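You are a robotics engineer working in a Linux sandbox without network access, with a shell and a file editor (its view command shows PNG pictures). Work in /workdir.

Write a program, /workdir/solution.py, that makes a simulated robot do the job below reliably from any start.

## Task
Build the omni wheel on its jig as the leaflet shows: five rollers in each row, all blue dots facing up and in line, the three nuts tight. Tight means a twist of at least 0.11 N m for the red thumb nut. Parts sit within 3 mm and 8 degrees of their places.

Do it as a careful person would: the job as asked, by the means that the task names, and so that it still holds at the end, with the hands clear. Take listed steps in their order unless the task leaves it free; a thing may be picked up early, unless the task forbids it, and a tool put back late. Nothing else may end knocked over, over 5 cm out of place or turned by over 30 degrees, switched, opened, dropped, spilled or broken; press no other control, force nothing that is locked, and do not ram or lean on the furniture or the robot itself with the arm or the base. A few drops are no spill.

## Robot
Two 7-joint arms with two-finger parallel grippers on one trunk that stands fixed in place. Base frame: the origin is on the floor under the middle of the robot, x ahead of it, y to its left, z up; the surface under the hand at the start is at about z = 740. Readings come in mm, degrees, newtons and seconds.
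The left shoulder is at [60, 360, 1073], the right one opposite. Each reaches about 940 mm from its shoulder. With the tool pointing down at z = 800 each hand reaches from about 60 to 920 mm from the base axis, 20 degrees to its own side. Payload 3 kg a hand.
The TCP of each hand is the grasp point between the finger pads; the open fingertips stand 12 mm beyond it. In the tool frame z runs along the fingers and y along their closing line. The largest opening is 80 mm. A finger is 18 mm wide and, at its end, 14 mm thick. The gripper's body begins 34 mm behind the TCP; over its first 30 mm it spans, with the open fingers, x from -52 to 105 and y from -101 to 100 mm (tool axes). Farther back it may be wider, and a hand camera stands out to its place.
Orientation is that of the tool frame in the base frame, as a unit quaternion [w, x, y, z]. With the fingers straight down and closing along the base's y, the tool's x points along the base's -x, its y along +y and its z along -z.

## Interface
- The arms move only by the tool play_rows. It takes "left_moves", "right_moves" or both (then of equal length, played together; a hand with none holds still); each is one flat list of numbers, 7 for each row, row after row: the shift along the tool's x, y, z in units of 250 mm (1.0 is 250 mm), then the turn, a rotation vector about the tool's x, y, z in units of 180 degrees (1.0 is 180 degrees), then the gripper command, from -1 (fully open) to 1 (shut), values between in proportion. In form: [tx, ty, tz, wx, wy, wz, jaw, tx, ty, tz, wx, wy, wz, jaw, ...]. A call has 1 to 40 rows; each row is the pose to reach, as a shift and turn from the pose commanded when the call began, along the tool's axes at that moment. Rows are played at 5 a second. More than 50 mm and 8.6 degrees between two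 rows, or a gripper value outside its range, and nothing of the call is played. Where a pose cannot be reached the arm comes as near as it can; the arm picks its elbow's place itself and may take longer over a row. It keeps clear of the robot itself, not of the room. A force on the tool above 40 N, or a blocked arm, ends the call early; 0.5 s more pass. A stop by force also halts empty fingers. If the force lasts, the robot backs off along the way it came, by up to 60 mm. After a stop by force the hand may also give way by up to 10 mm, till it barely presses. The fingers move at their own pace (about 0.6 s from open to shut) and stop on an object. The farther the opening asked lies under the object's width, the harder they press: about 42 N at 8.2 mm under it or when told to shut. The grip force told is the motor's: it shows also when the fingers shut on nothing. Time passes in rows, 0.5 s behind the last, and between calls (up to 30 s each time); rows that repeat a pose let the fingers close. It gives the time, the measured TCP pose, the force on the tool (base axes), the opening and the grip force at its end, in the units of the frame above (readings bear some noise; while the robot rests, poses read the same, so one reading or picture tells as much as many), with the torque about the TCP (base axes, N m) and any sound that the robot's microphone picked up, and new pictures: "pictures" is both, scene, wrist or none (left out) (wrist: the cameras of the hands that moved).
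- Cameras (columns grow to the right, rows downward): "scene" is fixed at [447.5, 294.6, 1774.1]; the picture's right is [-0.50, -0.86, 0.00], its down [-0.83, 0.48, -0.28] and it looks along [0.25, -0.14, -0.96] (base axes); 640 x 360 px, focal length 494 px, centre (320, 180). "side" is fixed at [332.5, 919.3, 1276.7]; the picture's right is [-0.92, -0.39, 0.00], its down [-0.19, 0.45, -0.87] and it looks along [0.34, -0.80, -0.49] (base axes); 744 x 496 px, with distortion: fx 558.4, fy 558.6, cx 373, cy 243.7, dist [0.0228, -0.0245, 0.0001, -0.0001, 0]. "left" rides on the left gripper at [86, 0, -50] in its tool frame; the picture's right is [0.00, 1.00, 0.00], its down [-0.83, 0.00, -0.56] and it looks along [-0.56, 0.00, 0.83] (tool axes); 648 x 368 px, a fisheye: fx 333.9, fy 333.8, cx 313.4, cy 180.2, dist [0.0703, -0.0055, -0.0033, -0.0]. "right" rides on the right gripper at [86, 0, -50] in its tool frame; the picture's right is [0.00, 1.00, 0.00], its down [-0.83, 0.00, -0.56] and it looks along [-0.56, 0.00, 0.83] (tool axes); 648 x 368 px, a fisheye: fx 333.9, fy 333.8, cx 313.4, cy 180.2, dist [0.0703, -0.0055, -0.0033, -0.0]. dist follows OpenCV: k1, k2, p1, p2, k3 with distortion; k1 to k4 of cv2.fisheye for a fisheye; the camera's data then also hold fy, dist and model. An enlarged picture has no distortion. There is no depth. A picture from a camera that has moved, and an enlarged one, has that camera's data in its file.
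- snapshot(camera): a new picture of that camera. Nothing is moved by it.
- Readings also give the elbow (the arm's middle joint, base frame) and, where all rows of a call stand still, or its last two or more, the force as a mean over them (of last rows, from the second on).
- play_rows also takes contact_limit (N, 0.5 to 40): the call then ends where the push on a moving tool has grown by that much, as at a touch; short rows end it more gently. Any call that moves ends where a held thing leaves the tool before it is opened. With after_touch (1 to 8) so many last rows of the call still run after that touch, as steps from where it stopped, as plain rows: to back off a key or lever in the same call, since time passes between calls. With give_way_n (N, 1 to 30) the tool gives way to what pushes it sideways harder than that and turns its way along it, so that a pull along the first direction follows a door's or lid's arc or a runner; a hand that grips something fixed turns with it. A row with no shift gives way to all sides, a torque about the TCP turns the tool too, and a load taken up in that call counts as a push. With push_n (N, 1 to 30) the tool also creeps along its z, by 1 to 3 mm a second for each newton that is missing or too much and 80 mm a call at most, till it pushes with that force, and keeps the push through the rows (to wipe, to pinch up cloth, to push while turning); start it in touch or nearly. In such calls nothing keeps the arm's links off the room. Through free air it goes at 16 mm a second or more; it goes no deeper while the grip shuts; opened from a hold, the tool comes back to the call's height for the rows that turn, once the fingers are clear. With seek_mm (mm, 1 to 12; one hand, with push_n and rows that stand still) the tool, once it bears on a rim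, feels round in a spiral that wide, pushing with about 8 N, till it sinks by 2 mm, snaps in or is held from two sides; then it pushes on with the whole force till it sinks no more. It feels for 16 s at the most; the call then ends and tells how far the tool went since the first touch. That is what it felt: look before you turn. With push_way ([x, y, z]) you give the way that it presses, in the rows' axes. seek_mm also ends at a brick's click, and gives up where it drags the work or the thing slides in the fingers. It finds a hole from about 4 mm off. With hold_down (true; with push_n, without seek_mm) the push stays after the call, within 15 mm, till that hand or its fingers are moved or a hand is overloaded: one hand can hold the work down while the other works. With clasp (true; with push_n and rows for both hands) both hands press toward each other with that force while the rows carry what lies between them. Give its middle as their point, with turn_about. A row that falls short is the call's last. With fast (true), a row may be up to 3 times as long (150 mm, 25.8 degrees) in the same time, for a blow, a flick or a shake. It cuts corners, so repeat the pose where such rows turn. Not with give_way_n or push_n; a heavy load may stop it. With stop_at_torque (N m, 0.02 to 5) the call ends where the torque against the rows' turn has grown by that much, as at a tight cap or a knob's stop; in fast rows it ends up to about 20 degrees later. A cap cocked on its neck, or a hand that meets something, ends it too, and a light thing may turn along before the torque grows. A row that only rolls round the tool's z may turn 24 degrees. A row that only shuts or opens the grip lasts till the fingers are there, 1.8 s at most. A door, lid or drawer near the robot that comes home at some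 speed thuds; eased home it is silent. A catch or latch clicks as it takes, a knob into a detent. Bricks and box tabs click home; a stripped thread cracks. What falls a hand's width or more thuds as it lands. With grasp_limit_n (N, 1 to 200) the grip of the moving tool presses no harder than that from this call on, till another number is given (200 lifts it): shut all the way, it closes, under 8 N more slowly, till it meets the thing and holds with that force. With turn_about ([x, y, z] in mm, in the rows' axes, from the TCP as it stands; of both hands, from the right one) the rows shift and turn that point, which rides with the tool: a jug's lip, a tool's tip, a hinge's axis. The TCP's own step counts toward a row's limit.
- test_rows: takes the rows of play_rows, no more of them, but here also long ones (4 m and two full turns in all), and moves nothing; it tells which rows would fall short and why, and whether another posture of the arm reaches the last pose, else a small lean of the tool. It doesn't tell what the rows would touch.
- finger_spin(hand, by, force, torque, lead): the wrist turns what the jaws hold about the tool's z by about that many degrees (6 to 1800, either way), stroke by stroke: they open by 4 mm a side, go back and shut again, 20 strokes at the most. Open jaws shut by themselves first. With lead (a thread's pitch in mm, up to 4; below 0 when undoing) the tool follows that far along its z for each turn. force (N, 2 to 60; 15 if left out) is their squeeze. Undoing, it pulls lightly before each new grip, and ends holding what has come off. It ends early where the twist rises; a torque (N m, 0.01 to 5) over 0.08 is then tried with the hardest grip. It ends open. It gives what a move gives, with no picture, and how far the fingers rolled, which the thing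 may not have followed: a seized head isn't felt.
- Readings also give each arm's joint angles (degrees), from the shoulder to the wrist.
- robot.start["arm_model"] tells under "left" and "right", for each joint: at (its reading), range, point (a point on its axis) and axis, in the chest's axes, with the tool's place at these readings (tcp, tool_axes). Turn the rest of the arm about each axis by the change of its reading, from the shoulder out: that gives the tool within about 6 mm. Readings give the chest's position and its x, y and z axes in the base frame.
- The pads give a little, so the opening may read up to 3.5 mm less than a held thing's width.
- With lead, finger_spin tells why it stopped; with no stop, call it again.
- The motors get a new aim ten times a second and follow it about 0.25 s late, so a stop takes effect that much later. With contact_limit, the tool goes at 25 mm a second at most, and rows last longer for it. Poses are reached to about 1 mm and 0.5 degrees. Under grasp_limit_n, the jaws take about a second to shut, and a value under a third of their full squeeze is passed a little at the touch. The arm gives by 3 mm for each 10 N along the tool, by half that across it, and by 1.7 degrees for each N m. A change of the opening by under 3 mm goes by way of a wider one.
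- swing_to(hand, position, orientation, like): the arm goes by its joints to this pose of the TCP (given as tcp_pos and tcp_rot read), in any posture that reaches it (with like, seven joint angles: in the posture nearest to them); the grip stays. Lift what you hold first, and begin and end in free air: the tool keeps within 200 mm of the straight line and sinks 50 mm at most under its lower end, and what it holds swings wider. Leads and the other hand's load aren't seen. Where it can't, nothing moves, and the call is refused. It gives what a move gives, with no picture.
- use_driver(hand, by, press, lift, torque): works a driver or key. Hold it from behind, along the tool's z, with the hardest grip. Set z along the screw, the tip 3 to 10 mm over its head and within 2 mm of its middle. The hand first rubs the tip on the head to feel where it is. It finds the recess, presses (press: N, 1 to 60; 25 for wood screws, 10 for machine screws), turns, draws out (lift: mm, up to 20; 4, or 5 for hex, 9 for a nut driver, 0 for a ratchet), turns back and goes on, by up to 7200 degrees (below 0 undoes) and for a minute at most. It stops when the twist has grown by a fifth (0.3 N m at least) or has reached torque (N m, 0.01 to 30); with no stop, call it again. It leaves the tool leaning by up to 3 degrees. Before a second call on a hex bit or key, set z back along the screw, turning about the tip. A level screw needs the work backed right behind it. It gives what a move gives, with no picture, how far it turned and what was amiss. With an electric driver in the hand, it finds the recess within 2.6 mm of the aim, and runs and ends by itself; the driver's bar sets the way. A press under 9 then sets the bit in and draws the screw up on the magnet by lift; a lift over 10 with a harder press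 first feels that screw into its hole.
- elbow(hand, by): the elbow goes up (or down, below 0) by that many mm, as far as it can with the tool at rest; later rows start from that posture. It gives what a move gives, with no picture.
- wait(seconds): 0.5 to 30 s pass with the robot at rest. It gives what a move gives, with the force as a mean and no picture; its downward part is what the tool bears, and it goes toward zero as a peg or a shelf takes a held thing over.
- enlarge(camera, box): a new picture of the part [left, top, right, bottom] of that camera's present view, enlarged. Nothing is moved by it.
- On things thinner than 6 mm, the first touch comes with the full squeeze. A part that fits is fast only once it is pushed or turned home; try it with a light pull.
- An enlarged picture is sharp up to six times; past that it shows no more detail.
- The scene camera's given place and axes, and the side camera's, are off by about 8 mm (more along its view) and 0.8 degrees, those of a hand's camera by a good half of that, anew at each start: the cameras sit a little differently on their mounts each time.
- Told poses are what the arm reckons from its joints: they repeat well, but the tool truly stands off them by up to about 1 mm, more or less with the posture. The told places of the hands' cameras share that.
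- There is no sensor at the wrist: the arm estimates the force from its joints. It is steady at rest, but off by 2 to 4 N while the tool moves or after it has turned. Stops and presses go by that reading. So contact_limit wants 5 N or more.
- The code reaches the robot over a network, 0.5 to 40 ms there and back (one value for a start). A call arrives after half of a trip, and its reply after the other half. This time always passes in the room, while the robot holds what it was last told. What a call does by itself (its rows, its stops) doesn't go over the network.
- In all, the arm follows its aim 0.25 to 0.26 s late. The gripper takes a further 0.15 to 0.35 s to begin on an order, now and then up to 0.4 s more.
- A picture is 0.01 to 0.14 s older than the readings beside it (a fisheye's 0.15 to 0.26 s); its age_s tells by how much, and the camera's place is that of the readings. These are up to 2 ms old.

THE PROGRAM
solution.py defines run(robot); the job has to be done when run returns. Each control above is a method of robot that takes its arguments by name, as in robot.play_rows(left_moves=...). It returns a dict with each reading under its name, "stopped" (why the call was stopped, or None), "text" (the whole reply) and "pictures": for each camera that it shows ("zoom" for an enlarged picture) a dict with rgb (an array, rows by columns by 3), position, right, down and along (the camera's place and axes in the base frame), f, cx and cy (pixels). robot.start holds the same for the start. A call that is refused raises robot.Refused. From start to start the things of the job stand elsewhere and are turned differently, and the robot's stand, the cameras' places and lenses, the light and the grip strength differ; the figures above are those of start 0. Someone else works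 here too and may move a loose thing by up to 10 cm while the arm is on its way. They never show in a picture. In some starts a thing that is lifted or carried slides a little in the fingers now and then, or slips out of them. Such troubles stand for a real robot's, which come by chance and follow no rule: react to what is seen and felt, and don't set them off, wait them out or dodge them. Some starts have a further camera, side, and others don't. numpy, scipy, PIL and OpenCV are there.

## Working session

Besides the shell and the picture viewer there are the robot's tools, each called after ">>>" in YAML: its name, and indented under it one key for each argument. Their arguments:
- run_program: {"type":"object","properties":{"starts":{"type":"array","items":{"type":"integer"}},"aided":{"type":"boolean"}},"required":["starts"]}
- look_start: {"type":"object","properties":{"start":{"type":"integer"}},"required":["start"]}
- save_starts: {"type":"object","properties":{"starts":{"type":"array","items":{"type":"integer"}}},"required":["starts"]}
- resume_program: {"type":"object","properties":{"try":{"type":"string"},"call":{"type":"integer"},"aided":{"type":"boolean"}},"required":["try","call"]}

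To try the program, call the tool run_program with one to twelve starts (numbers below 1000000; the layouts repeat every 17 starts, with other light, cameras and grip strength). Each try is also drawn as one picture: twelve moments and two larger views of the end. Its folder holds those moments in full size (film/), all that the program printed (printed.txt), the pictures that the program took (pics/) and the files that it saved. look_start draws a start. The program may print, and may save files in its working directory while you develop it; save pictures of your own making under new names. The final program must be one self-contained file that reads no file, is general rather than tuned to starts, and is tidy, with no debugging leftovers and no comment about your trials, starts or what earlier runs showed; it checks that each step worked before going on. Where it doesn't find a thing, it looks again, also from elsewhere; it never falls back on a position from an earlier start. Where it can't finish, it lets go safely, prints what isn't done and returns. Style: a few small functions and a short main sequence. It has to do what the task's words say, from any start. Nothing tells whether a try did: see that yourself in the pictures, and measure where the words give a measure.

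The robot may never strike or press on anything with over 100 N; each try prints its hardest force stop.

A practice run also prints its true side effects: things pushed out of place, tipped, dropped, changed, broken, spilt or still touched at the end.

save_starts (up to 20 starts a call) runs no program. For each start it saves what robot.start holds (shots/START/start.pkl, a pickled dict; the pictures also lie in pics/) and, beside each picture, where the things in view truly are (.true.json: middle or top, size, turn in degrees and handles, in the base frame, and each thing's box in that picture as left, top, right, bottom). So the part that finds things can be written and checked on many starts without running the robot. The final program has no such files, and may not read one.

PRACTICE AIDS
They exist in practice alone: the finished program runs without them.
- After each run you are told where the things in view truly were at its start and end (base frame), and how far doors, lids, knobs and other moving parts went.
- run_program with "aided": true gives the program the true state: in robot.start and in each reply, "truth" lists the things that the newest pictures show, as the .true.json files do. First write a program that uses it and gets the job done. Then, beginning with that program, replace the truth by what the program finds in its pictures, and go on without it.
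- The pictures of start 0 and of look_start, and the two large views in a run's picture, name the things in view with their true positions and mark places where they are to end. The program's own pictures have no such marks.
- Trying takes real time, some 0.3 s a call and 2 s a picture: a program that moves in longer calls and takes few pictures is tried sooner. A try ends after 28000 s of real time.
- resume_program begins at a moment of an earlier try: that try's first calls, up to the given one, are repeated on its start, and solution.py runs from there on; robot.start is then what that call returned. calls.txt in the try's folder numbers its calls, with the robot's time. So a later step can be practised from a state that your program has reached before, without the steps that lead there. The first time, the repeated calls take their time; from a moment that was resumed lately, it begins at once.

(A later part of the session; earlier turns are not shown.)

```bash
cd /workdir/dev && cat p2_hand.py
```

```text
# ---------------------------------------------------------------- the hands

REACH = 715                 # from the shoulder to the wrist


class Setback(Exception):
    """A step that didn't work."""


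def finger_hulls(opening):
    """Corners of both pads and both shanks, in the tool's frame."""
    pad = np.array(list(product((-9.5, 9.5), (-0.5, 15), (-5.6, 11.8))))
    shank = np.array([(x, y, z) for x in (-10.5, 10.5) for y, z in ((8, -5), (17, -5), (16, -24), (27, -24))])
    return [(piece + [0, opening / 2, 0]) * [1, side, 1] for piece in (pad, shank) for side in (-1, 1)]


FINGER = np.array([(x, y, z) for z, thickness in ((12, 14), (8, 15), (3, 16), (-4, 17), (-14, 22), (-24, 27))
                   for x, y in product(np.linspace(-9.5, 9.5, 5), np.linspace(0, thickness, 4))])
BODY = np.array([*product(range(-22, 23, 11), range(-104, 105, 8), [-33]),
                 *product((-30, 30), (-104, 104), [-105]),
                 *((x, y, z) for y in (-18, -6, 6, 18) for x, z in (
                     (-55, -85), (-55, -43), (-44, -43), (-33, -43), (50, -72), (65, -58), (86, -45), (108, -66)))])


def gripper_points(opening):
    """Points all over the fingers and the underside of the gripper and its camera, in the tool's frame."""
    finger = FINGER + [0, opening / 2, 0]
    return np.vstack([finger, finger * [1, -1, 1], BODY])


class Hand:
    """One arm with its gripper and its camera."""

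    def __init__(self, robot, name):
        self.robot, self.name, self.reading = robot, name, robot.start
        self.side = 1 if name == "left" else -1
        self.shoulder = np.add(robot.start["chest position"], robot.start["arm_model"][name]["point"][0])
        self.home = moved_to(down(), self.shoulder + [290, 60 * self.side, -60])
        self.offset = np.eye(4)     # from the arm's own reckoning to the frame that both arms share
        self.mount = np.eye(4)      # how the camera sits off its told pose
        self.lens = robot.start["pictures"][name]
        self.eye = inv(self.pose()) @ camera_pose(self.lens)
        self.aim, self.opening = self.pose(), self.width()
        self.grip = None
        self.load = None            # the held thing, with its pose in the tool's frame

    def pose(self):
        pose = shift(*self.reading[f"{self.name}_tcp_pos"])
        pose[:3, :3] = Rotation.from_quat(np.roll(self.reading[f"{self.name}_tcp_rot"], -1)).as_matrix()
        return self.offset @ pose

    def width(self):
        return float(np.clip(self.reading[f"{self.name}_gripper_width"], 0, 80))

    def squeeze(self):
        return self.reading[f"{self.name}_gripper_force"]

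    def holds(self):
        return self.load is not None and abs(self.width() - self.grip.width) < 3

    def bearing(self, point):
        return heading(point - self.shoulder)

    def twist(self, pose):
        """How far the wrist is rolled from where the camera faces away from the shoulder."""
        lowest = -45 * self.side - 180
        return (heading(pose[:3, 1]) - 90 - self.bearing(place(pose)) - lowest) % 360 + lowest

    def posture(self, pose):
        """Distance from the shoulder to the wrist, and the angle between the forearm and the tool."""
        x, y, z = (self.shoulder - place(pose)) @ pose[:3, :3]
        across, along = np.hypot(x, y) - 88, -z - 207
        stretch = np.hypot(across, along)
        forearm = np.arccos(min(1, (stretch ** 2 + 393 ** 2 - 327 ** 2) / (2 * 393 * stretch)))
        return stretch, np.degrees(np.arctan2(across, along) - forearm) - 12

    def effort(self, pose):
        """How awkward a pose is for this arm; infinite where it can't take it."""
        lean, twist = angle_between(pose[:3, 2], [0, 0, -1]), self.side * self.twist(pose)
        stretch, bend = self.posture(pose)
        across = -self.side * pose[1, 3]
        if lean > 42 or stretch > REACH or bend < -18 or across > 230 or not -190 < twist < 100:
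            return np.inf
        return lean / 8 + abs(twist) / 100 + stretch / 200 + max(0, stretch - 690, 10 - bend, (across - 120) / 3) / 10

    def within_reach(self, pose, limit=700):
        """The pose, drawn toward the shoulder as far as it needs to be."""
        excess = max(0, self.posture(pose)[0] - limit)
        return shift(*polar(-excess, self.bearing(place(pose)))) @ pose

    def viewpoint(self, point, distance, twist=0, pitch=15):
        """A pose from which the camera looks at the point."""
        attitude = down(self.bearing(point) + twist, pitch)
        return self.within_reach(shift(*point) @ attitude @ shift(*-apply(self.eye, [0, 0, distance])))

    def call(self, control, **arguments):
        try:
            return getattr(self.robot, control)(**arguments)
        except self.robot.Refused as refusal:
            raise Setback(f"{control} was refused: {refusal}") from refusal

    def play(self, poses, **options):
        """Moves through the poses, and tells whether the hand got to the last."""
        for first in range(0, len(poses), 40):
            batch = poses[first:first + 40]
            rows = [[*to_numbers(inv(self.aim) @ pose) / np.repeat([250, 180], 3), 1 - self.opening / 40]
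                    for pose in batch]
            self.reading = self.call("play_rows", **{f"{self.name}_moves": np.ravel(rows).tolist()}, **options)
            self.aim = batch[-1]
            if self.reading["stopped"] or "out of reach" in self.reading["text"]:
                reached = moved_to(self.aim, place(self.pose()))
                self.aim = reached if close(reached, self.pose(), 1, 1) else self.pose()
                return False
        return True

    def swing(self, pose):
        """Rises, and goes to a high pose by the joints, which also brings the arm back into its usual posture."""
        if self.aim[2, 3] < TABLE_Z + 180:
            self.move(self.within_reach(shift(z=TABLE_Z + 185 - self.aim[2, 3]) @ self.aim, REACH), 45)
        own = inv(self.offset) @ pose
        usual = [-self.side * self.bearing(place(pose)), 20, 0, 110, 0, 50, self.side * self.twist(pose)]
        self.reading = self.call("swing_to", hand=self.name, position=place(own).tolist(), like=np.array(usual).tolist(),
                                 orientation=np.roll(Rotation.from_matrix(own[:3, :3]).as_quat(), 1).tolist())
        self.aim = pose

    def move(self, pose, step=30.0, **options):
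        return self.play(between(self.aim, pose, step) + [pose], **options)

    def approach(self, pose, limit=9):
        """Moves to the pose, the last bit slowly, unless a touch stops the hand before."""
        way = between(self.aim, pose, 1.2)
        return self.play(way[-5::-4][::-1] + way[-4:] + [pose], contact_limit=limit)

    def set_fingers(self, opening, **options):
        self.opening = opening
        self.play([self.aim] * 3, **options)

    def settle(self, pose, tolerance):
        """Brings the measured pose, and not just the commanded one, to that pose."""
        for _ in range(5):
            if close(self.pose(), pose, tolerance, 2 * tolerance):
                break
            self.move(self.aim @ from_numbers(0.7 * to_numbers(inv(self.pose()) @ pose)))

    def roll(self, opening, advance, angle, **options):
        """Sets the fingers, advances a little and rolls the wrist."""
        self.opening = opening
        turns = [turn(z=part) for part in np.linspace(0, angle, int(abs(angle) / 23.9) + 2)]
        self.play([self.aim] + [self.aim @ shift(z=advance) @ turned for turned in turns], **options)

    def view(self, picture):
        view = View(picture, self.offset @ camera_pose(picture) @ self.mount)
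        return view.behind(apply(self.pose(), hull) for hull in finger_hulls(self.width()))

    def look_round(self):
        return self.view(self.call("snapshot", camera=self.name)["pictures"][self.name])

    def look_at(self, point, radius):
        """An enlarged picture of what lies within radius of a point."""
        camera = self.pose() @ self.eye @ self.mount
        pixels = project(self.lens, camera, apply(moved_to(camera, point), ring(ORIGIN, radius, 12)))
        limit = np.array(self.lens["rgb"].shape[1::-1])
        low = np.clip(pixels.min(0), 0, limit - 60)
        box = np.r_[low, np.clip(pixels.max(0), low + 60, limit)].astype(int).tolist()
        return self.view(self.call("enlarge", camera=self.name, box=box)["pictures"]["zoom"])


def find_hub(hands):
    """The hub's rough pose, and the hand that now stands over it."""
    for (x, y), hand in product(((690, 20), (690, 280), (500, 100), (500, 350)), hands):
        point = np.array([x, y * hand.side, TABLE_Z])
        hand.swing(hand.viewpoint(point, 340, -hand.bearing(point)))
        for near in candidates(hand.look_round(), SIDE, TABLE_Z):
            thing = recognise(hand.look_at(near, 85), SIDE, near, 12)
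            if thing and thing.part is HUB:
                return hand, thing.pose
        hand.swing(hand.home)
    raise Setback("the hub isn't to be seen")


def calibrate(hand, hub):
    """Learns from the hub, seen from many sides, how the camera sits; gives the hub's pose as this arm has it."""
    hub = shift(*hub[:2, 3], TABLE_Z + BOARD[2] + JIG) @ turn(z=heading(hub[:3, 0]))
    sights = []
    for twist, pitch, aside in ((-95, 25, 0), (-70, -10, -70), (0, 0, -80), (0, 0, 80), (70, -10, 70), (95, 25, 0)):
        pose = hand.viewpoint(place(hub), 220, -hand.side * twist, pitch) @ shift(y=-hand.side * aside)
        hand.play(between(hand.aim, pose, 45) + [pose] * 4)
        view = hand.look_at(place(hub), 90)
        thing = recognise(view, HUB, place(hub), 25)
        if thing and close(thing.pose, hub, 30, 10):
            sights.append((view, view.camera, find_edges(view, apply(thing.pose, HUB.edges), 3)))
    if len(sights) < 4:
        raise Setback("the hub isn't seen well enough")

    def residuals(numbers):
        errors = [30 * numbers[9:11]]
        for view, told, found in sights:
            view.camera = told @ from_numbers(numbers[:6])
            errors.append(misfit(view, apply(hub @ from_numbers(numbers[6:]), HUB.edges), found))
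        return np.concatenate(errors)

    numbers = least_squares(residuals, np.zeros(12), loss="soft_l1").x
    hand.mount = from_numbers(numbers[:6])
    return hub @ shift(*numbers[6:9]) @ turn(z=numbers[11])
```

```bash
cd /workdir/dev && cat p3_plan.py
```

```text
# ---------------------------------------------------------------- planning

@dataclass(eq=False)
class Seat:
    part: Part
    pose: np.ndarray            # in the hub's frame
    entry: float                # the part is lined up this far over its seat
    release: float              # and lowered to this height
    slack: bool = False         # of a nut that is still to be tightened
    filled: bool = False
    height: float = 0.0         # of the part over its seat, when last seen


def wheel_steps():
    """The leaflet's steps, each with the seats that it fills."""
    def row(z, first):
        return [Seat(ROLLER, turn(z=first + 72 * i) @ shift(AXLE, 0, z - AXLE_DEPTH), 15, 0) for i in range(5)]

    top = MIDDLE.thickness + SIDE.thickness
    return {"lower rollers": row(0, HUB.first_pocket),
            "middle plate": [Seat(MIDDLE, shift(z=MIDDLE.thickness), STUD_HEIGHT + 3, 0.3)],
            "upper rollers": row(MIDDLE.thickness, MIDDLE.first_pocket),
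            "side plate": [Seat(SIDE, shift(z=top), STUD_HEIGHT - MIDDLE.thickness + 3, 6.8)],
            "nuts": [Seat(NUT, shift(*stud[:2], top + 5.6) @ turn(z=heading(stud)), 10, 2, True) for stud in STUDS]}


def cylinder(points, radius, bottom, top):
    """Distance of the points from an upright cylinder; below 0 inside it."""
    return np.max([norm(points[:, :2], axis=1) - radius, bottom - points[:, 2], points[:, 2] - top], 0)


def distance(thing, points):
    part, local = thing.part, apply(inv(thing.pose), points)
    if part is ROLLER:
        return np.minimum(cylinder(local[:, [0, 2, 1]], 11.2, -17, 17), cylinder(local[:, [0, 2, 1]], 2, -24, 24))
    if part is NUT:
        return cylinder(local, 7.4, -5.6, 5.6)
    radius, angle = norm(local[:, :2], axis=1), np.radians((heading(local.T) - part.first_pocket + 36) % 72 - 36)
    depth = part.thickness / 2 if part is MIDDLE else np.inf
    in_pocket = np.min([radius * np.cos(angle) - CORE, POCKET - radius * np.abs(np.sin(angle)), local[:, 2] + depth], 0)
    return np.maximum(cylinder(local, RIM, -part.thickness, 0), in_pocket)


class Bench:
    """The hands, and what is known of the things on the table."""

    def __init__(self, hands, hub, seats):
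        self.hands, self.seats = hands, seats
        self.hub = hub
        self.board = shift(*hub[:2, 3], TABLE_Z) @ turn(z=(heading(hub[:3, 0]) + 90) % 180 - 90)
        self.posts = [(place(hub), 41, -HUB.thickness)] + [(apply(hub, stud), 7, STUD_HEIGHT) for stud in STUDS]
        self.loose = []
        self.failed = []            # tool poses at which something was in the way

    def wheel(self):
        return [Thing(HUB, self.hub)] + [Thing(seat.part, self.hub @ seat.pose) for seat in self.seats if seat.filled]

    def missing(self, part):
        """How many such parts are still needed and not found."""
        needed = sum(seat.part is part and not seat.filled for seat in self.seats)
        return max(0, needed - sum(thing.part is part for thing in self.loose))

    def over_floor(self, points, margin=0):
        """Least distance of the points from the table and the board, with a margin round its edge."""
        x, y, z = apply(inv(self.board), points).T
        outside = np.maximum(abs(x) - BOARD[0], abs(y) - BOARD[1]) - margin
        return np.minimum(z, np.maximum(outside, z - BOARD[2])).min()

    def room(self, points, but=None):
        """Least distance of the points from the things, the posts and the leaflet that leans behind the board."""
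        x, y, z = apply(inv(self.board), points).T
        gaps = [np.maximum(0.84 * (BOARD[0] + 10 - x) + 0.54 * z, abs(y) - 260)]
        gaps += [cylinder(points - point, radius, -np.inf, top) for point, radius, top in self.posts]
        low, high = points.min(0), points.max(0)
        gaps += [distance(thing, points) for thing in self.loose + self.wheel() if thing is not but
                 and norm(place(thing.pose) - np.clip(place(thing.pose), low, high)) < size(thing.part) + 60]
        return np.min(gaps)

    def risk(self, tool, opening, thing=None):
        """A cost for coming close to other things on the last stretch to that pose."""
        points = np.vstack([apply(tool @ shift(z=-back), gripper_points(opening)) for back in (0, 3, 6, 12, 25)])
        gap = self.room(points, thing)
        if gap < 0.5 or self.over_floor(points, 3) < 0.2:
            return np.inf
        return max(0, 24 / gap - 3) + 12 * sum(close(tool, pose, 10, 20) for pose in self.failed)

    def hidden(self, thing, camera):
        return self.room(np.linspace(place(thing.pose), place(camera), 40), thing) < 4


def cheapest(options, surcharge):
    """The (cost, ...) option that costs least with its surcharge, which is worked out only where it matters."""
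    least, best = np.inf, None
    for cost, *option in sorted(options, key=lambda option: option[0]):
        if cost >= least:
            break
        cost += surcharge(*option)
        if cost < least:
            least, best = cost, option
    return best


def turning(hand, pose):
    return abs(hand.twist(pose) - hand.twist(hand.aim)) / 100


def is_at(hand, pose):
    return apart(hand.aim, pose) < 12 and close(hand.aim, pose, 12, 16)


def ways_to_fit(bench, hand, grip, seats):
    """(cost, seat, twin) for each way in which this hand can fit a part from that grip, fingers straight down."""
    ways = []
    for seat in [] if grip.drawback else seats:
        tools = [(twin, bench.hub @ seat.pose @ twin @ grip.pose) for twin in seat.part.twins if twin[2, 2] > 0.999]
        shared = all(other.posture(tools[0][1])[0] < 700 for other in bench.hands)
        ways += [(hand.effort(tool) + 4 * shared, seat, twin) for twin, tool in tools]
    return [way for way in ways if way[0] < np.inf]


def way_to_pick(bench, thing, seats):
    """The best hand, grip and tool pose for a thing; best of all is one that leads straight to a seat."""
    options = []
    for hand, grip in product(bench.hands, thing.part.grips):
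        onward = min([way[0] for way in ways_to_fit(bench, hand, grip, seats)], default=30 + grip.drawback)
        for twin in thing.part.twins:
            tool = thing.pose @ twin @ grip.pose
            if tool[2, 2] < -0.7:
                over = tool @ shift(z=-55)
                cost = max(hand.effort(tool), hand.effort(over)) + turning(hand, tool) - 3 * is_at(hand, over)
                options.append((onward + cost + 100 * (twin[2, 2] < 0), hand, grip, tool))
    return cheapest(options, lambda hand, grip, tool: bench.risk(tool, grip.width + 11, thing)
                    + 15 * bench.hidden(thing, tool @ shift(z=-55) @ hand.eye))


def way_to_put_down(bench, hand):
    """A tool pose that lays the held thing on the bare table before the board, with room round it for both hands."""
    part, grip = hand.load.part, hand.grip.pose
    points = np.vstack([apply(inv(grip), part.hull), gripper_points(hand.grip.width)])
    options = []
    for x, y, twist in product((40, 70, 100, 130), range(-175, 176, 25), range(-90, 91, 45)):
        spot = np.array([bench.board[0, 3] - BOARD[0] - size(part) - x, y, TABLE_Z])
        tool = moved_to(down(hand.bearing(spot) + twist, hand.grip.pitch) @ inv(grip), spot) @ grip
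        tool = shift(z=TABLE_Z + 0.6 - apply(tool, points)[:, 2].min()) @ tool
        later = max(other.effort(shift(*spot) @ down(other.bearing(spot))) for other in bench.hands)
        options.append((hand.effort(tool) + turning(hand, tool) + later + x / 50, tool))

    def crowding(tool):
        gap = bench.room(apply(tool @ inv(grip), part.hull))
        return bench.risk(tool, hand.grip.width + 11) + (max(0, 50 - gap) / 3 if gap > 8 else np.inf)

    return cheapest(options, crowding)


def route(bench, hand, goal, step):
    """Poses from the hand to the goal: low, clear of everything, and with a small load round the wheel."""
    start, load = hand.aim, hand.load
    track = np.linspace(place(start), place(goal), 400) - place(bench.hub)
    if load and load.part not in PLATES and apart(start, goal) > 25:
        track[1:-1, :2] *= np.maximum(1, 85 / norm(track[1:-1, :2], axis=1, keepdims=True))
    way = np.r_[0, np.cumsum(norm(np.diff(track, axis=0), axis=1))]
    twists = [hand.twist(pose) for pose in (start, goal)]
    leans = [to_numbers(inv(down(heading(pose[:3, 1]) - 90)) @ pose)[3:] for pose in (start, goal)]
    swing = twists[1] - twists[0] + hand.bearing(place(goal)) - hand.bearing(place(start))
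    count = 2 + int(max(1.1 * way[-1] / step, np.hypot(swing, norm(leans[1] - leans[0])) / 7.5))
    points = np.vstack([gripper_points(max(hand.opening, hand.width()))] + ([corners(load)[::3]] if load else []))
    poses, heights = [], []
    for share in np.linspace(0, 1, count):
        point = place(bench.hub) + [np.interp(share * way[-1], way, column) for column in track.T]
        lean = leans[0] + share * (leans[1] - leans[0])
        pose = hand.within_reach(shift(*point) @ down(heading(start[:3, 1]) - 90 + share * swing) @ turn(*lean), REACH)
        poses.append(pose)
        while bench.room(apply(pose, points)) < 11 or bench.over_floor(apply(pose, points)) < 32:
            pose = shift(z=4) @ pose
        heights.append(pose[2, 3])
    heights = ndimage.maximum_filter1d(heights, 3)
    stops = [start] + [shift(z=z - pose[2, 3]) @ pose for pose, z in zip(poses, heights)] + [goal]
    return [pose for a, b in zip(stops, stops[1:]) for pose in between(a, b, step)] + [goal] * 2


def travel(bench, hand, goal):
    """Takes a hand to the goal, with the other one out of its way."""
    for other in bench.hands:
        if other is not hand and not close(other.aim, other.home, 20, 10):
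            other.swing(other.home)
    step = 28 if hand.load else 48
    if hand.play(route(bench, hand, goal, step)):
        return
    if not hand.reading["stopped"]:
        hand.swing(hand.home)
        if hand.play(route(bench, hand, goal, step)):
            return
    bench.failed.append(goal @ shift(z=55))
    raise Setback(f"the {hand.name} hand didn't arrive: {hand.reading['stopped'] or 'out of reach'}")
```

```bash
cd /workdir/dev && cat p4_task.py
```

```text
# ---------------------------------------------------------------- finding the things

def grounded(bench, view, thing):
    """The thing, slid along the line of sight onto the floor unless it clearly lies higher."""
    gap = bench.over_floor(corners(thing))
    if gap > 0.2 * norm(place(thing.pose) - place(view.camera)) / size(thing.part):
        return thing
    return Thing(thing.part, moved_to(thing.pose, view.at_height(place(thing.pose), thing.pose[2, 3] - gap)))


def scan(bench, hand, floor=TABLE_Z + BOARD[2]):
    """Adds what the hand's camera shows from where it is to the loose things."""
    wide = hand.look_round()
    for shape, parts in ((SIDE, (MIDDLE, SIDE)), (ROLLER, (ROLLER,)), (NUT, (NUT,))):
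        for near in candidates(wide, shape, floor) if any(map(bench.missing, parts)) else []:
            sight = np.linspace(near, wide.at_height(near, near[2] + 30), 7)
            if bench.room(sight) < (2 if shape is NUT else 7):
                continue
            view = hand.look_at(near, size(shape) + 20)
            thing = recognise(view, shape, near, 12)
            if thing and thing.part in parts and bench.room(place(thing.pose)[None]) > 3:
                bench.loose.append(grounded(bench, view, thing))
                if shape is SIDE and apart(thing.pose, bench.hub) > 2 * RIM and bench.over_floor(corners(thing)) > 7:
                    bench.posts.append((place(thing.pose), 31, -thing.part.thickness))


def lookouts(bench):
    """(point, distance, twist) for views that cover the table: its middle first, then hidden and outer places."""
    middle = [(-170, 330), (90, 330), (90, 100), (-170, 100), (-170, -100), (90, -100), (90, -330), (-170, -330)]
    outer = [(-170, -520), (90, -520), (210, -330), (-330, -330), (-330, 0), (-330, 330), (210, 330), (90, 520),
             (-170, 520)]
    views = [(x, y, 340, 0) for x, y in middle]
    views += [(60, y, 280, twist) for y, twist in product((-190, 0, 190), (-95, 95))]
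    views += [(x, y, 340, 0) for x, y in outer] + [(x, y, 260, 40) for x, y in middle]
    return [(apply(bench.board, [x, y, 0]), distance, twist) for x, y, distance, twist in views]


def survey(bench, parts, first=()):
    """Looks over the table, from one place after another, till none of these parts is missing."""
    for point, distance, twist in [(point, 300, 0) for point in first] + lookouts(bench):
        if not any(map(bench.missing, parts)):
            break
        hand = min(bench.hands, key=lambda hand: norm(point - hand.shoulder) + 0.2 * norm(point - place(hand.aim)))
        hand.opening = 80
        travel(bench, hand, hand.viewpoint(point, distance, twist or -hand.bearing(point), 20))
        scan(bench, hand)


def look_again(bench, hand, thing):
    """Corrects the pose of a thing under the hand, and tells whether it is there. A nut's ends aren't mixed up."""
    view = hand.look_at(place(thing.pose), size(thing.part) + 25)
    found = recognise(view, thing.part, place(thing.pose), 22)
    if found is None or found.part is not thing.part:
        return False
    pose = grounded(bench, view, found).pose
    thing.pose = pose @ turn(y=180 * (pose[:3, 2] @ thing.pose[:3, 2] < 0))
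    return True


def measure_wheel(bench, view, hidden=()):
    """Corrects the hub's pose by the top plate's outline, if that shows well."""
    wheel = bench.wheel()
    level = max(i for i, thing in enumerate(wheel) if thing.part in PLATES)
    part, on_hub = wheel[level].part, inv(bench.hub) @ wheel[level].pose
    view = view.behind(apply(thing.pose, 1.08 * thing.part.hull) for thing in wheel[level + 1:] + list(hidden))
    pose = fit(view, part, wheel[level].pose, [2, 2, 1, 0.01, 0.01, 2])
    if likeness(view, part, pose) > 0.45:
        bench.hub = pose @ inv(on_hub)


def check_seat(bench, hand, seat):
    """Looks whether a seat is filled, and how far its part stands over it."""
    part, goal = seat.part, bench.hub @ seat.pose
    view = hand.look_at(place(goal), size(part) + 14)
    poses = [fit(view, part, goal @ shift(z=z), [1, 1, 1, 0.5, 0.5, 1], (2, 1.2, 0.7, 0.5)) for z in (0, 3, 6)]
    pose = max(poses, key=lambda pose: likeness(view, part, pose))
    seat.height = pose[2, 3] - goal[2, 3]
    in_place = apart(pose, goal) < 2.2 and seat.height < (2 if part is ROLLER else 9)
    seat.filled = in_place and likeness(view, part, pose) > 0.5


def inspect(bench, hand, seats):
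    """Looks at the wheel from above and notes which of these seats are filled."""
    middle = place(bench.hub @ shift(z=seats[0].pose[2, 3]))
    hand.opening = 80
    travel(bench, hand, hand.viewpoint(middle, 190, pitch=8))
    if seats[0].part not in PLATES:
        measure_wheel(bench, hand.look_at(middle, 72))
    for seat in seats:
        check_seat(bench, hand, seat)


# ---------------------------------------------------------------- handling

def pick(bench, thing, seats):
    """Picks a loose thing up, after a fresh look from just over it; gives the hand."""
    seen_from = None
    for _ in range(4):
        way = way_to_pick(bench, thing, seats)
        if way is None:
            raise Setback(f"there is no room to grip the {thing.part.name}")
        hand, grip, tool = way
        if seen_from is hand and is_at(hand, tool @ shift(z=-55)):
            break
        hand.opening = grip.width + 11
        travel(bench, hand, tool @ shift(z=-55))
        if not look_again(bench, hand, thing):
            bench.loose.remove(thing)
            bench.failed.append(tool)
            raise Setback(f"the {thing.part.name} is no longer there")
        seen_from = hand
    else:
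        raise Setback(f"the {thing.part.name} doesn't lie still")
    hand.opening = grip.width + 11
    over = tool @ shift(z=-32)
    hand.move(over)
    if hand.approach(tool):
        hand.settle(tool, 0.7)
    elif not close(hand.pose(), tool, 3.5, 3):
        bench.failed.append(tool)
        raise Setback(f"something is in the way at the {thing.part.name}")
    hand.set_fingers(0, grasp_limit_n=200 if thing.part in PLATES else 25)
    bench.loose.remove(thing)
    hand.grip, hand.load = grip, Thing(thing.part, inv(grip.pose))
    if not hand.holds():
        bench.failed.append(tool)
        raise Setback(f"the fingers missed the {thing.part.name}")
    if not hand.move(over, 12) or not hand.holds():
        raise Setback(f"the {thing.part.name} didn't come up")
    return hand


def let_go(hand):
    hand.set_fingers(min(hand.grip.width + 9, 80))
    hand.load = None
    hand.move(hand.aim @ shift(z=-55), 14)


def put_down(bench, hand):
    """Lays the held thing where either hand can take it afresh."""
    way = way_to_put_down(bench, hand)
    if way is None:
        raise Setback(f"there is no room for the {hand.load.part.name}")
    tool, = way
    travel(bench, hand, shift(z=20) @ tool)
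    hand.approach(tool, 6)
    thing = Thing(hand.load.part, tool @ hand.load.pose)
    let_go(hand)
    if look_again(bench, hand, thing):
        bench.loose.append(thing)


def measure_load(hand):
    """Sees how the held thing sits between the fingers."""
    part, tool = hand.load.part, hand.pose()
    view = hand.look_at(apply(tool, [20, 0, 5]), 65) if part in PLATES else hand.look_at(
        place(tool @ hand.load.pose), size(part) + 12)
    slack = {ROLLER: [3, 3, 3, 0.5, 0.01, 0.5], NUT: [3, 3, 3, 0.05, 1, 0.01]}.get(part, part.slack)
    best, best_pose = 0.0, None
    for tilt, z, x in product((0, -8, 8), (0, 3, -3, 6), (0, -3, 3)):
        pose = fit(view, part, tool @ shift(x, 0, z) @ turn(y=tilt) @ hand.load.pose, slack)
        merit = likeness(view, part, pose)
        if merit > best + 0.02:
            best, best_pose = merit, pose
        if best > 0.87:
            break
    if best < 0.6:
        raise Setback(f"the {part.name} doesn't sit in the fingers as it should")
    hand.load.pose = inv(tool) @ best_pose


def line_up(bench, hand, seat, twin):
    """Brings the held part exactly over its seat; gives the tool pose that seats it."""
    measure_load(hand)
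    held = hand.load.pose
    if seat.part is NUT and not close(held, inv(hand.grip.pose), 4, 7):
        raise Setback("the nut has slid in the fingers")
    if seat.part not in PLATES:
        view = hand.look_at(place(bench.hub @ shift(z=seat.pose[2, 3])), 72)
        measure_wheel(bench, view, [Thing(seat.part, hand.pose() @ held)])
        held = moved_to(inv(hand.grip.pose), place(held))
    goal = bench.hub @ seat.pose @ twin @ inv(held)
    if not hand.move(hand.aim @ inv(hand.pose()) @ shift(z=seat.entry) @ goal, 5, contact_limit=10):
        raise Setback(f"something is in the way of the {seat.part.name}")
    hand.settle(shift(z=seat.entry) @ goal, 0.35)
    return goal


def fit_part(bench, hand, seat, twin):
    """Carries the held part to its seat and lowers it in."""
    over = shift(z=47) @ bench.hub @ seat.pose @ twin @ hand.grip.pose
    travel(bench, hand, over)
    for _ in range(3):
        goal = line_up(bench, hand, seat, twin)
        hand.move(shift(z=goal[2, 3] + seat.release - hand.pose()[2, 3]) @ hand.aim,
                  1.2 if seat.part is NUT else 2.5, contact_limit=9 if seat.part in PLATES else 7)
        if not hand.holds():
            raise Setback(f"the {seat.part.name} slipped out of the fingers")
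        if hand.pose()[2, 3] - goal[2, 3] < (10 if seat.part in PLATES else seat.release + 3):
            return goal
        hand.move(over, 8)
    raise Setback(f"the {seat.part.name} doesn't go in")


def rock(bench, seat):
    """Rocks a plate that hangs on a roller's end between loose fingers, so that it sinks onto its seat."""
    goal = bench.hub @ seat.pose
    hand, grip = cheapest([(hand.effort(goal @ grip.pose) + apart(hand.aim, goal) / 50, hand, grip)
                           for hand, grip in product(bench.hands, seat.part.grips)],
                          lambda hand, grip: turning(hand, goal @ grip.pose))
    hand.grip, hand.opening = grip, grip.width + 9
    travel(bench, hand, goal @ shift(z=45) @ grip.pose)
    hand.approach(goal @ shift(z=7) @ grip.pose)
    hand.set_fingers(grip.width + 1.5)
    for angle in (4, -4, 5.5, -5.5, 0):
        hand.move(goal @ turn(z=angle) @ shift(z=7) @ grip.pose, 1)
    let_go(hand)
    check_seat(bench, hand, seat)


def wound_back(bench, hand, seat):
    """The turn round a nut's seat at which strokes begin: the wrist far back, the fingers clear of the other nuts."""
    pose = bench.hub @ seat.pose
    wanted = hand.bearing(place(pose)) - 45 * hand.side + STROKE / 2 - heading(pose[:3, 0])
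    clear = 180 * round(wanted / 180)
    return turn(z=clear + np.clip(wanted - clear, -30, 30))


def start_thread(hand, goal):
    """Gives the held nut a first turn on the tip of its stud. One that slid over the thread is to be turned over."""
    if hand.pose()[2, 3] - goal[2, 3] < 3.2:
        hand.load.pose = hand.load.pose @ turn(y=180)
        hand.move(shift(z=45) @ hand.aim, 5)
        raise Setback("the nut doesn't take the thread from this end")
    axis = shift(*place(hand.load.pose))
    hand.play([hand.aim @ axis @ shift(z=PITCH * angle / 360) @ turn(z=angle) @ inv(axis)
               for angle in range(0, STROKE, 8)])


def stroke(hand, squeeze, stages):
    """Grips a nut, turns it in stages, lets go and turns back; gives the twist that the nut has withstood.

    The opening ripples with the nut's eight corners once the nut stands still and the fingers slide round it.
    """
    start, step = hand.aim, STROKE / stages
    hand.roll(0, 0.6, step, grasp_limit_n=squeeze)
    widths = [hand.width()]
    while len(widths) < stages:
        hand.play([hand.aim @ turn(z=step)])
        widths.append(hand.width())
    ripple = 2 * abs(np.mean((widths - np.mean(widths)) * np.exp(8j * np.radians(step) * np.arange(stages))))
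    twist = LEVER * hand.squeeze() if ripple > 0.22 and np.ptp(widths) < 1.5 else 0.0
    hand.roll(NUT.grips[0].width + 8, -0.6, -to_numbers(inv(start) @ hand.aim)[5])
    if not close(hand.aim, start, 0.01, 0.01):
        hand.move(start)
    return twist


def screw_down(bench, seat):
    """Runs a started nut down its stud with a light grip, then tightens it with a firm one."""
    grip, top = NUT.grips[0], place(bench.hub @ shift(z=seat.pose[2, 3]))
    hand = min(bench.hands, key=lambda hand: hand.effort(bench.hub @ seat.pose @ wound_back(bench, hand, seat)
                                                         @ grip.pose @ turn(z=90)) + apart(hand.aim, bench.hub) / 100)
    on_hub = seat.pose @ wound_back(bench, hand, seat) @ shift(z=0.8) @ grip.pose
    hand.opening, tight = grip.width + 8, False
    for _ in range(4):
        travel(bench, hand, shift(z=40) @ bench.hub @ on_hub)
        measure_wheel(bench, hand.look_at(top, 72))
        check_seat(bench, hand, seat)
        if not seat.filled:
            raise Setback("the nut has come off its stud")
        if tight and seat.height < 1:
            seat.slack = not all(other.filled for other in bench.seats)     # later nuts ease it a little
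            return
        hand.approach(bench.hub @ on_hub)
        hand.settle(bench.hub @ on_hub, 0.35)
        for _ in range(round(seat.height / PITCH * 360 / STROKE + 0.8) if seat.height > 1 else 0):
            stroke(hand, 18, 1)
        tight = any(stroke(hand, 35, 11) > TIGHT for _ in range(3))
        hand.move(shift(z=40) @ hand.aim, 14)
    raise Setback("the nut doesn't get tight")


def fill_a_seat(bench, seats):
    """Fetches the nearest part for these seats and fits it, or else lays it where it can be taken better."""
    part = seats[0].part
    behind = bench.board @ shift(60)
    things = sorted((thing for thing in bench.loose if thing.part is part), key=lambda t: apart(t.pose, behind))
    thing = next((thing for thing in things if way_to_pick(bench, thing, seats)), None)
    if thing is None:
        bench.loose = [thing for thing in bench.loose if thing not in things]
        raise Setback(f"no {part.name} is within reach")
    hand = pick(bench, thing, seats)
    way = cheapest(ways_to_fit(bench, hand, hand.grip, seats),
                   lambda seat, twin: turning(hand, bench.hub @ seat.pose @ twin @ hand.grip.pose))
    if way is None:
        put_down(bench, hand)
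        return
    seat, twin = way
    goal = fit_part(bench, hand, seat, wound_back(bench, hand, seat) if part is NUT else twin)
    if part is NUT:
        start_thread(hand, goal)
    let_go(hand)
    check_seat(bench, hand, seat)
    if not seat.filled:
        raise Setback(f"the {part.name} doesn't sit right")


def active(bench):
    return max(bench.hands, key=lambda hand: apart(hand.aim, hand.home))


def recover(bench, seats):
    """After a setback: frees the hand, then sees what is on the wheel and where the rest lies."""
    hand = active(bench)
    here = np.r_[hand.aim[:2, 3], TABLE_Z]
    if hand.holds():
        put_down(bench, hand)
    elif hand.load:
        let_go(hand)
    if norm(here[:2] - bench.hub[:2, 3]) < 130:
        inspect(bench, hand, seats)
        scan(bench, hand, bench.hub[2, 3] + seats[0].pose[2, 3])
    survey(bench, [seats[0].part], [here])


def advance(bench, seats):
    """Does the next thing that a step needs; tells whether the step is done."""
    if active(bench).load:
        raise Setback("the hand isn't free")
    crowding = [thing for thing in bench.loose if thing.part is NUT and apart(thing.pose, bench.hub) < 122
                and len(bench.wheel()) == 1 and way_to_pick(bench, thing, [])]
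    high = [seat for seat in seats if seat.filled and seat.height > 2]
    empty = [seat for seat in seats if not seat.filled]
    slack = [seat for seat in seats if seat.slack]
    if crowding:
        put_down(bench, pick(bench, crowding[0], []))
    elif high:
        (screw_down if high[0].part is NUT else rock)(bench, high[0])
    elif empty:
        fill_a_seat(bench, empty)
    elif slack:
        screw_down(bench, slack[0])
    else:
        inspect(bench, active(bench), seats)
        if not all(seat.filled and seat.height <= 2 for seat in seats):
            raise Setback(f"a {seats[0].part.name} has left its seat")
        return True
    return False


def do_step(bench, seats):
    """Fills the seats of one step and checks them all, with new tries after setbacks."""
    tries = 30 + 3 * len(seats)
    while tries > 0:
        try:
            if advance(bench, seats):
                return
            tries -= 1
        except Setback as setback:
            print(f"Trying again: {setback}.")
            tries -= 3
            with suppress(Setback):
                recover(bench, seats)
    raise Setback("too many tries have failed")


def get_ready(hands, seats):
    """Finds the hub, and makes both arms and their cameras agree on where it is."""
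    for hand in hands:
        hand.swing(hand.home)
    first, rough = find_hub(hands)
    second, = (hand for hand in hands if hand is not first)
    sightings = {first: calibrate(first, rough)}
    first.swing(first.home)
    second.swing(second.viewpoint(place(rough), 300))
    sightings[second] = calibrate(second, sightings[first])
    hub = moved_to(sightings[first], np.r_[sightings[first][:2, 3], TABLE_Z + BOARD[2] + JIG])
    for hand, sighting in sightings.items():
        hand.offset = shift(*place(hub) - place(sighting))
        hand.aim = hand.offset @ hand.aim
    return Bench(hands, hub, seats)


def withdraw(hand):
    """Sets down whatever the hand still holds, and takes it clear of the table."""
    with suppress(Setback):
        if hand.holds():
            hand.move(shift(z=TABLE_Z - hand.aim[2, 3]) @ hand.aim, 4, contact_limit=6)
        if hand.load:
            let_go(hand)
        hand.swing(hand.home)


def run(robot):
    hands, steps = [Hand(robot, "right"), Hand(robot, "left")], wheel_steps()
    try:
        bench = get_ready(hands, sum(steps.values(), []))
        survey(bench, (ROLLER, MIDDLE, SIDE, NUT))
        for name in list(steps):
            do_step(bench, steps[name])
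            del steps[name]
        print("The wheel is built.")
    except Setback as setback:
        print(f"Stopped: {setback}. Not done: {', '.join(steps)}.")
    for hand in hands:
        withdraw(hand)
```

```bash
cd /workdir/dev && cat ed.py only_nuts.py stop_nuts.py; ls /workdir /workdir/runs 2>/dev/null | head -80; nproc
```

```text
import re
def sub(f,a,b):
    s=open(f).read(); assert s.count(a)==1,(f,a,s.count(a)); open(f,'w').write(s.replace(a,b))
def fn(f,name,new,indent=''):
    L=open(f).read().split('\n'); i,=[k for k,l in enumerate(L) if l.startswith(indent+'def '+name+'(')]
    j=i+1
    while j<len(L) and (not L[j].strip() or L[j].startswith(indent+' ')): j+=1
    while not L[j-1].strip(): j-=1
    open(f,'w').write('\n'.join(L[:i]+new.strip('\n').split('\n')+L[j:]))
P1,P2,P3,P4='p1_vision.py','p2_hand.py','p3_plan.py','p4_task.py'
_ws=wheel_steps
def wheel_steps():
    return {k:v for k,v in _ws().items() if 'rollers' not in k}
_ws=wheel_steps
_ds=do_step
def do_step(b,s):
    if s[0].part is NUT: raise Setback('stop before the nuts')
    return _ds(b,s)
/workdir:
__pycache__
dev
pics
runs
shots
solution.py
start0

/workdir/runs:
002_start0
003_start0
004_start1
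004_start16
004_start5
005_start1
005_start5
006_start0
006_start1
006_start11
006_start13
006_start14
006_start3
006_start5
006_start6
006_start7
006_start9
007_start0
008_start0
009_start0
010_start0
010_start11
010_start3
010_start5
011_start0
011_start11
011_start3
011_start7
012_start0
012_start11
012_start3
012_start5
013_start11
014_start11
015_start11
016_start11
017_start11
018_start0
018_start1
018_start11
018_start3
019_start1
020_start1
021_start17
021_start19
021_start21
021_start22
022_start17
2
```

```bash
cd /workdir/dev && cat load.py; grep -h CAL ../runs/0{18,21}_*/log.txt; ls; head -30 ../runs/021_start17/log.txt
```

```text
for _f in ('p1_vision','p2_hand','p3_plan','p4_task'): exec(compile(open(f'/workdir/dev/{_f}.py').read(),_f,'exec'))
import pickle,json,glob,sys,time,types
np.set_printoptions(suppress=True,linewidth=200,precision=2)
PART={p.name:p for p in (HUB,MIDDLE,SIDE,ROLLER,NUT)}
def truth(s):
    T={}
    for f in glob.glob(f'/workdir/shots/{s%17}/pics/*.true.json'):
        for t in json.load(open(f))['things']: T[(t['name'],tuple(t['centre']))]=t
    return list(T.values())
def lv(run,i):
    d=pickle.load(open(f'/workdir/runs/{run}/v{i:03d}.pkl','rb')); p=dict(d['pic'],rgb=cv2.imread(f'/workdir/runs/{run}/v{i:03d}.png')[:,:,::-1])
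    v=View(p,d['camera']).behind(apply(d['tool'],h) for h in finger_hulls(d['w'])); v.tool=d['tool']; v.w=d['w']; return v
def notes(run):
    out=[]
    with open(f'/workdir/runs/{run}/notes.pkl','rb') as f:
        while True:
            try: out.append(pickle.load(f))
            except EOFError: return out
def draw(v,items,k=1):
    im=cv2.resize(np.ascontiguousarray(v.picture['rgb'][:,:,::-1]),None,fx=k,fy=k,interpolation=cv2.INTER_CUBIC)
    for part,pose in items:
        P=apply(pose,outline(v,part,pose))[:,0]
        for u,s in zip(v.project(P),v.sees(P)):
            if np.all(np.abs(u)<5000): cv2.circle(im,tuple(int(x) for x in np.round(((u+.5)*k-.5)*16)),18,(0,255,0) if s else (255,0,255),-1,cv2.LINE_AA,4)
    return im
def sheet(ims,name='/tmp/a.png',cols=4,size=400):
    T=[]
    for im in ims:
        k=size/max(im.shape[:2]); im=cv2.resize(im,None,fx=k,fy=k,interpolation=cv2.INTER_AREA); t=np.zeros((size,size,3),np.uint8); t[:im.shape[0],:im.shape[1]]=im[:size,:size]; T.append(t)
    cols=min(cols,len(T)); T+=[T[0]*0]*(-len(T)%cols)
    cv2.imwrite(name,np.vstack([np.hstack(T[i:i+cols]) for i in range(0,len(T),cols)]))
def P5(p): return np.r_[place(p),heading(p[:3,1])-90,angle_between(p[:3,2],[0,0,1])].round(1)
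def bench_from(run,name):
    s=pickle.load(open(f'/workdir/runs/{run}/{name}.state','rb')); n=int(run.split('start')[1])%17
    robot=types.SimpleNamespace(start=pickle.load(open(f'/workdir/shots/{n}/start.pkl','rb')))
    hands=[Hand(robot,'right'),Hand(robot,'left')]; steps=wheel_steps()
    for h in hands:
        for k in ('offset','mount','eye','aim','opening','shoulder'): setattr(h,k,s['hands'][h.name][k])
    b=Bench(hands,s['hub'],sum(steps.values(),[])); b.posts=s['posts']; b.loose=[Thing(PART[n],p) for n,p in s['loose']]
    for x,f in zip(b.seats,s['filled']): x.filled=f
    return b,steps
[25|37] CAL right [ 0.11 -2.6   1.34  0.32 -0.2  -0.19] [675.8 130.7 778.   -0.1   0. ]
[52|67] CAL left [-2.2  -1.72  7.65  0.67  0.11 -0.13] [677.1 129.7 777.8  -0.1   0. ]
[26|35] CAL right [-1.92 -3.15  3.1  -0.04  0.17 -0.13] [673.9  30.3 777.6   0.    0. ]
[52|65] CAL left [-1.48 -0.78 -0.5  -0.11  0.05  0.01] [674.5  30.8 779.3  -0.1   0. ]
[25|36] CAL right [-3.33 -3.16 -6.68  0.11 -0.07  0.11] [675.3  29.7 777.2   0.1   0. ]
[52|67] CAL left [-0.8   0.03  3.34  0.07  0.44 -0.15] [673.4  30.1 778.    0.1   0. ]
[26|36] CAL right [ 1.13 -3.69 -5.88  0.26  0.75  0.49] [726.1  30.3 778.3  -0.    0. ]
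[53|67] CAL left [ 1.88 -0.62 -3.93 -0.08 -0.29  0.16] [726.2  28.5 778.6  -0.1   0. ]
[25|39] CAL right [-2.74  0.2   5.59 -0.16  0.07  0.23] [675.8 130.3 777.8   0.    0. ]
[51|73] CAL left [ 0.79  1.66 -0.92 -0.23 -0.58 -0.05] [676.7 129.4 776.7  -0.1   0. ]
[25|38] CAL right [-0.13  2.92 -9.18 -0.26 -0.23 -0.15] [675.6  30.2 778.1  -0.    0. ]
[51|72] CAL left [-0.34  2.25 -4.77  0.03  0.03  0.19] [676.3  31.3 778.1   0.1   0. ]
[25|38] CAL right [ 2.41  2.95 -5.72 -0.36  0.04 -0.42] [675.2 -69.  778.    0.1   0. ]
[51|73] CAL left [ 2.34 -0.76  1.67 -0.44 -0.06 -0.02] [676.8 -69.5 778.1   0.1   0. ]
[25|41] CAL right [ 1.86  1.06  7.91 -0.17 -0.04 -0.4 ] [675.1 -19.3 778.    0.    0. ]
[51|75] CAL left [-2.52  0.3  -1.87  0.04 -0.33 -0.03] [675.8 -18.4 778.2   0.1   0. ]
bak
bak2
dbg.py
e1.py
e2.py
e3.py
e4.py
ed.py
g1.py
g2.py
g3.py
g4.py
g5.py
g6.py
g7.py
lib0.py
load.py
mk.sh
mont.py
old_p1.py
old_p2.py
only_nuts.py
p1_vision.py
p2_hand.py
p3_plan.py
p4_task.py
show.py
stop_nuts.py
t_mc.py
t_plan.py
t_rec.py
t_survey.py
t_tips.py
t_why.py
torque_test.py
util.py
vis0.py
x1.py
x2.py
x3.py
x4.py
x5.py
x6.py
x7.py
x8.py
x9.py
x_common.py
[2|2]   swing right 2.3s [ 0.6  -0.1   0.2  -0.11 -0.11 -0.11] [-11.2, -44.1, -0.6, 166.7, -0.3, 57.3, -11.6] []
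[4|3]   swing left 1.6s [-0.3   0.    0.3  -0.23 -0.23 -0.23] [-11.4, -44.0, -0.2, 166.8, -0.3, 57.1, -11.2] []
[7|6]   swing right 3.3s [-0.27  0.48  0.21 -0.11 -0.07 -0.01] [23.1, 36.4, 6.8, 75.9, 3.3, 81.0, 28.1] []
[7|11]    rec v2 side plate [745. -57. 775.] -> side plate [745.4 -57.1 774.8   0.2   0.1] 0.99
[7|13]    rec v3 side plate [672. 132. 783.] -> hub [672.4 132.8 781.9   0.2   0.2] 0.91
[11|18]    rec v4 hub [672. 133. 779.] -> hub [676.9 133.1 783.2   0.3   0.2] 0.88
[14|22]    rec v5 hub [672. 133. 779.] -> hub [673.6 134.8 780.7   0.1   0.2] 0.92
[17|26]    rec v6 hub [672. 133. 779.] -> hub [670.9 129.8 781.4   0.2   0.2] 0.89
[19|30]    rec v7 hub [672. 133. 779.] -> hub [671.5 130.1 781.9   0.1   0.3] 0.94
[22|35]    rec v8 hub [672. 133. 779.] -> hub [674.9 125.5 781.4   0.1   0.3] 0.91
[25|39]    rec v9 hub [672. 133. 779.] -> hub [675.1 127.4 783.3   0.2   0.5] 0.85
[25|39] CAL right [-2.74  0.2   5.59 -0.16  0.07  0.23] [675.8 130.3 777.8   0.    0. ]
[30|44]   swing right 3.9s [ 0.6   0.3   0.3  -0.11 -0.34  0.  ] [-10.6, -44.2, -1.2, 166.9, -0.9, 57.1, -11.0] []
[33|47]   swing left 2.9s [-0.13 -0.04  0.63  0.05  0.06 -0.23] [19.9, 26.0, 0.5, 91.5, -0.1, 77.5, 0.2] []
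[37|53]    rec v10 hub [676. 130. 779.] -> hub [674.5 127.3 775.4   0.1   0.3] 0.85
[40|57]    rec v11 hub [676. 130. 779.] -> hub [675.  129.7 774.    0.3   0.2] 0.93
[43|62]    rec v12 hub [676. 130. 779.] -> hub [676.1 131.3 773.7   0.2   0.7] 0.93
[45|65]    rec v13 hub [676. 130. 779.] -> hub [675.6 131.6 775.3   0.2   0.7] 0.95
[48|69]    rec v14 hub [676. 130. 779.] -> hub [678.3 130.8 774.2   0.4   0.8] 0.91
[51|73]    rec v15 hub [676. 130. 779.] -> hub [679.  130.8 775.5  -0.2   0.8] 0.91
[51|73] CAL left [ 0.79  1.66 -0.92 -0.23 -0.58 -0.05] [676.7 129.4 776.7  -0.1   0. ]
[56|80]    rec v17 roller [558. 149. 755.] -> roller [ 558.4  150.1  759.5 -210.7    0.1] 0.9
[56|82]    rec v18 roller [617. 456. 755.] -> roller [612.3 457.4 759.8  66.8   0.1] 0.93
[56|83]    rec v19 roller [626. 527. 755.] -> roller [627.2 528.2 751.6  67.8   0.2] 0.96
[56|84]    rec v20 roller [695. 462. 755.] -> roller [ 698.1  461.3  759.9 -238.1    0.1] 0.9
[56|86]    rec v21 roller [702. 356. 755.] -> None
[56|88]    rec v22 nut [491. 347. 755.] -> nut [491.8 344.3 748.3  -1.   89.1] 0.89
[60|94]    rec v24 side plate [747. 321. 786.] -> middle plate [747.8 320.4 785.2  -0.1   0.3] 0.98
[60|95]    rec v25 nut [704. 230. 755.] -> nut [703.5 233.4 756.3  -0.    0.6] 0.94
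[63|101]    rec v27 roller [710. -83. 755.] -> None
```

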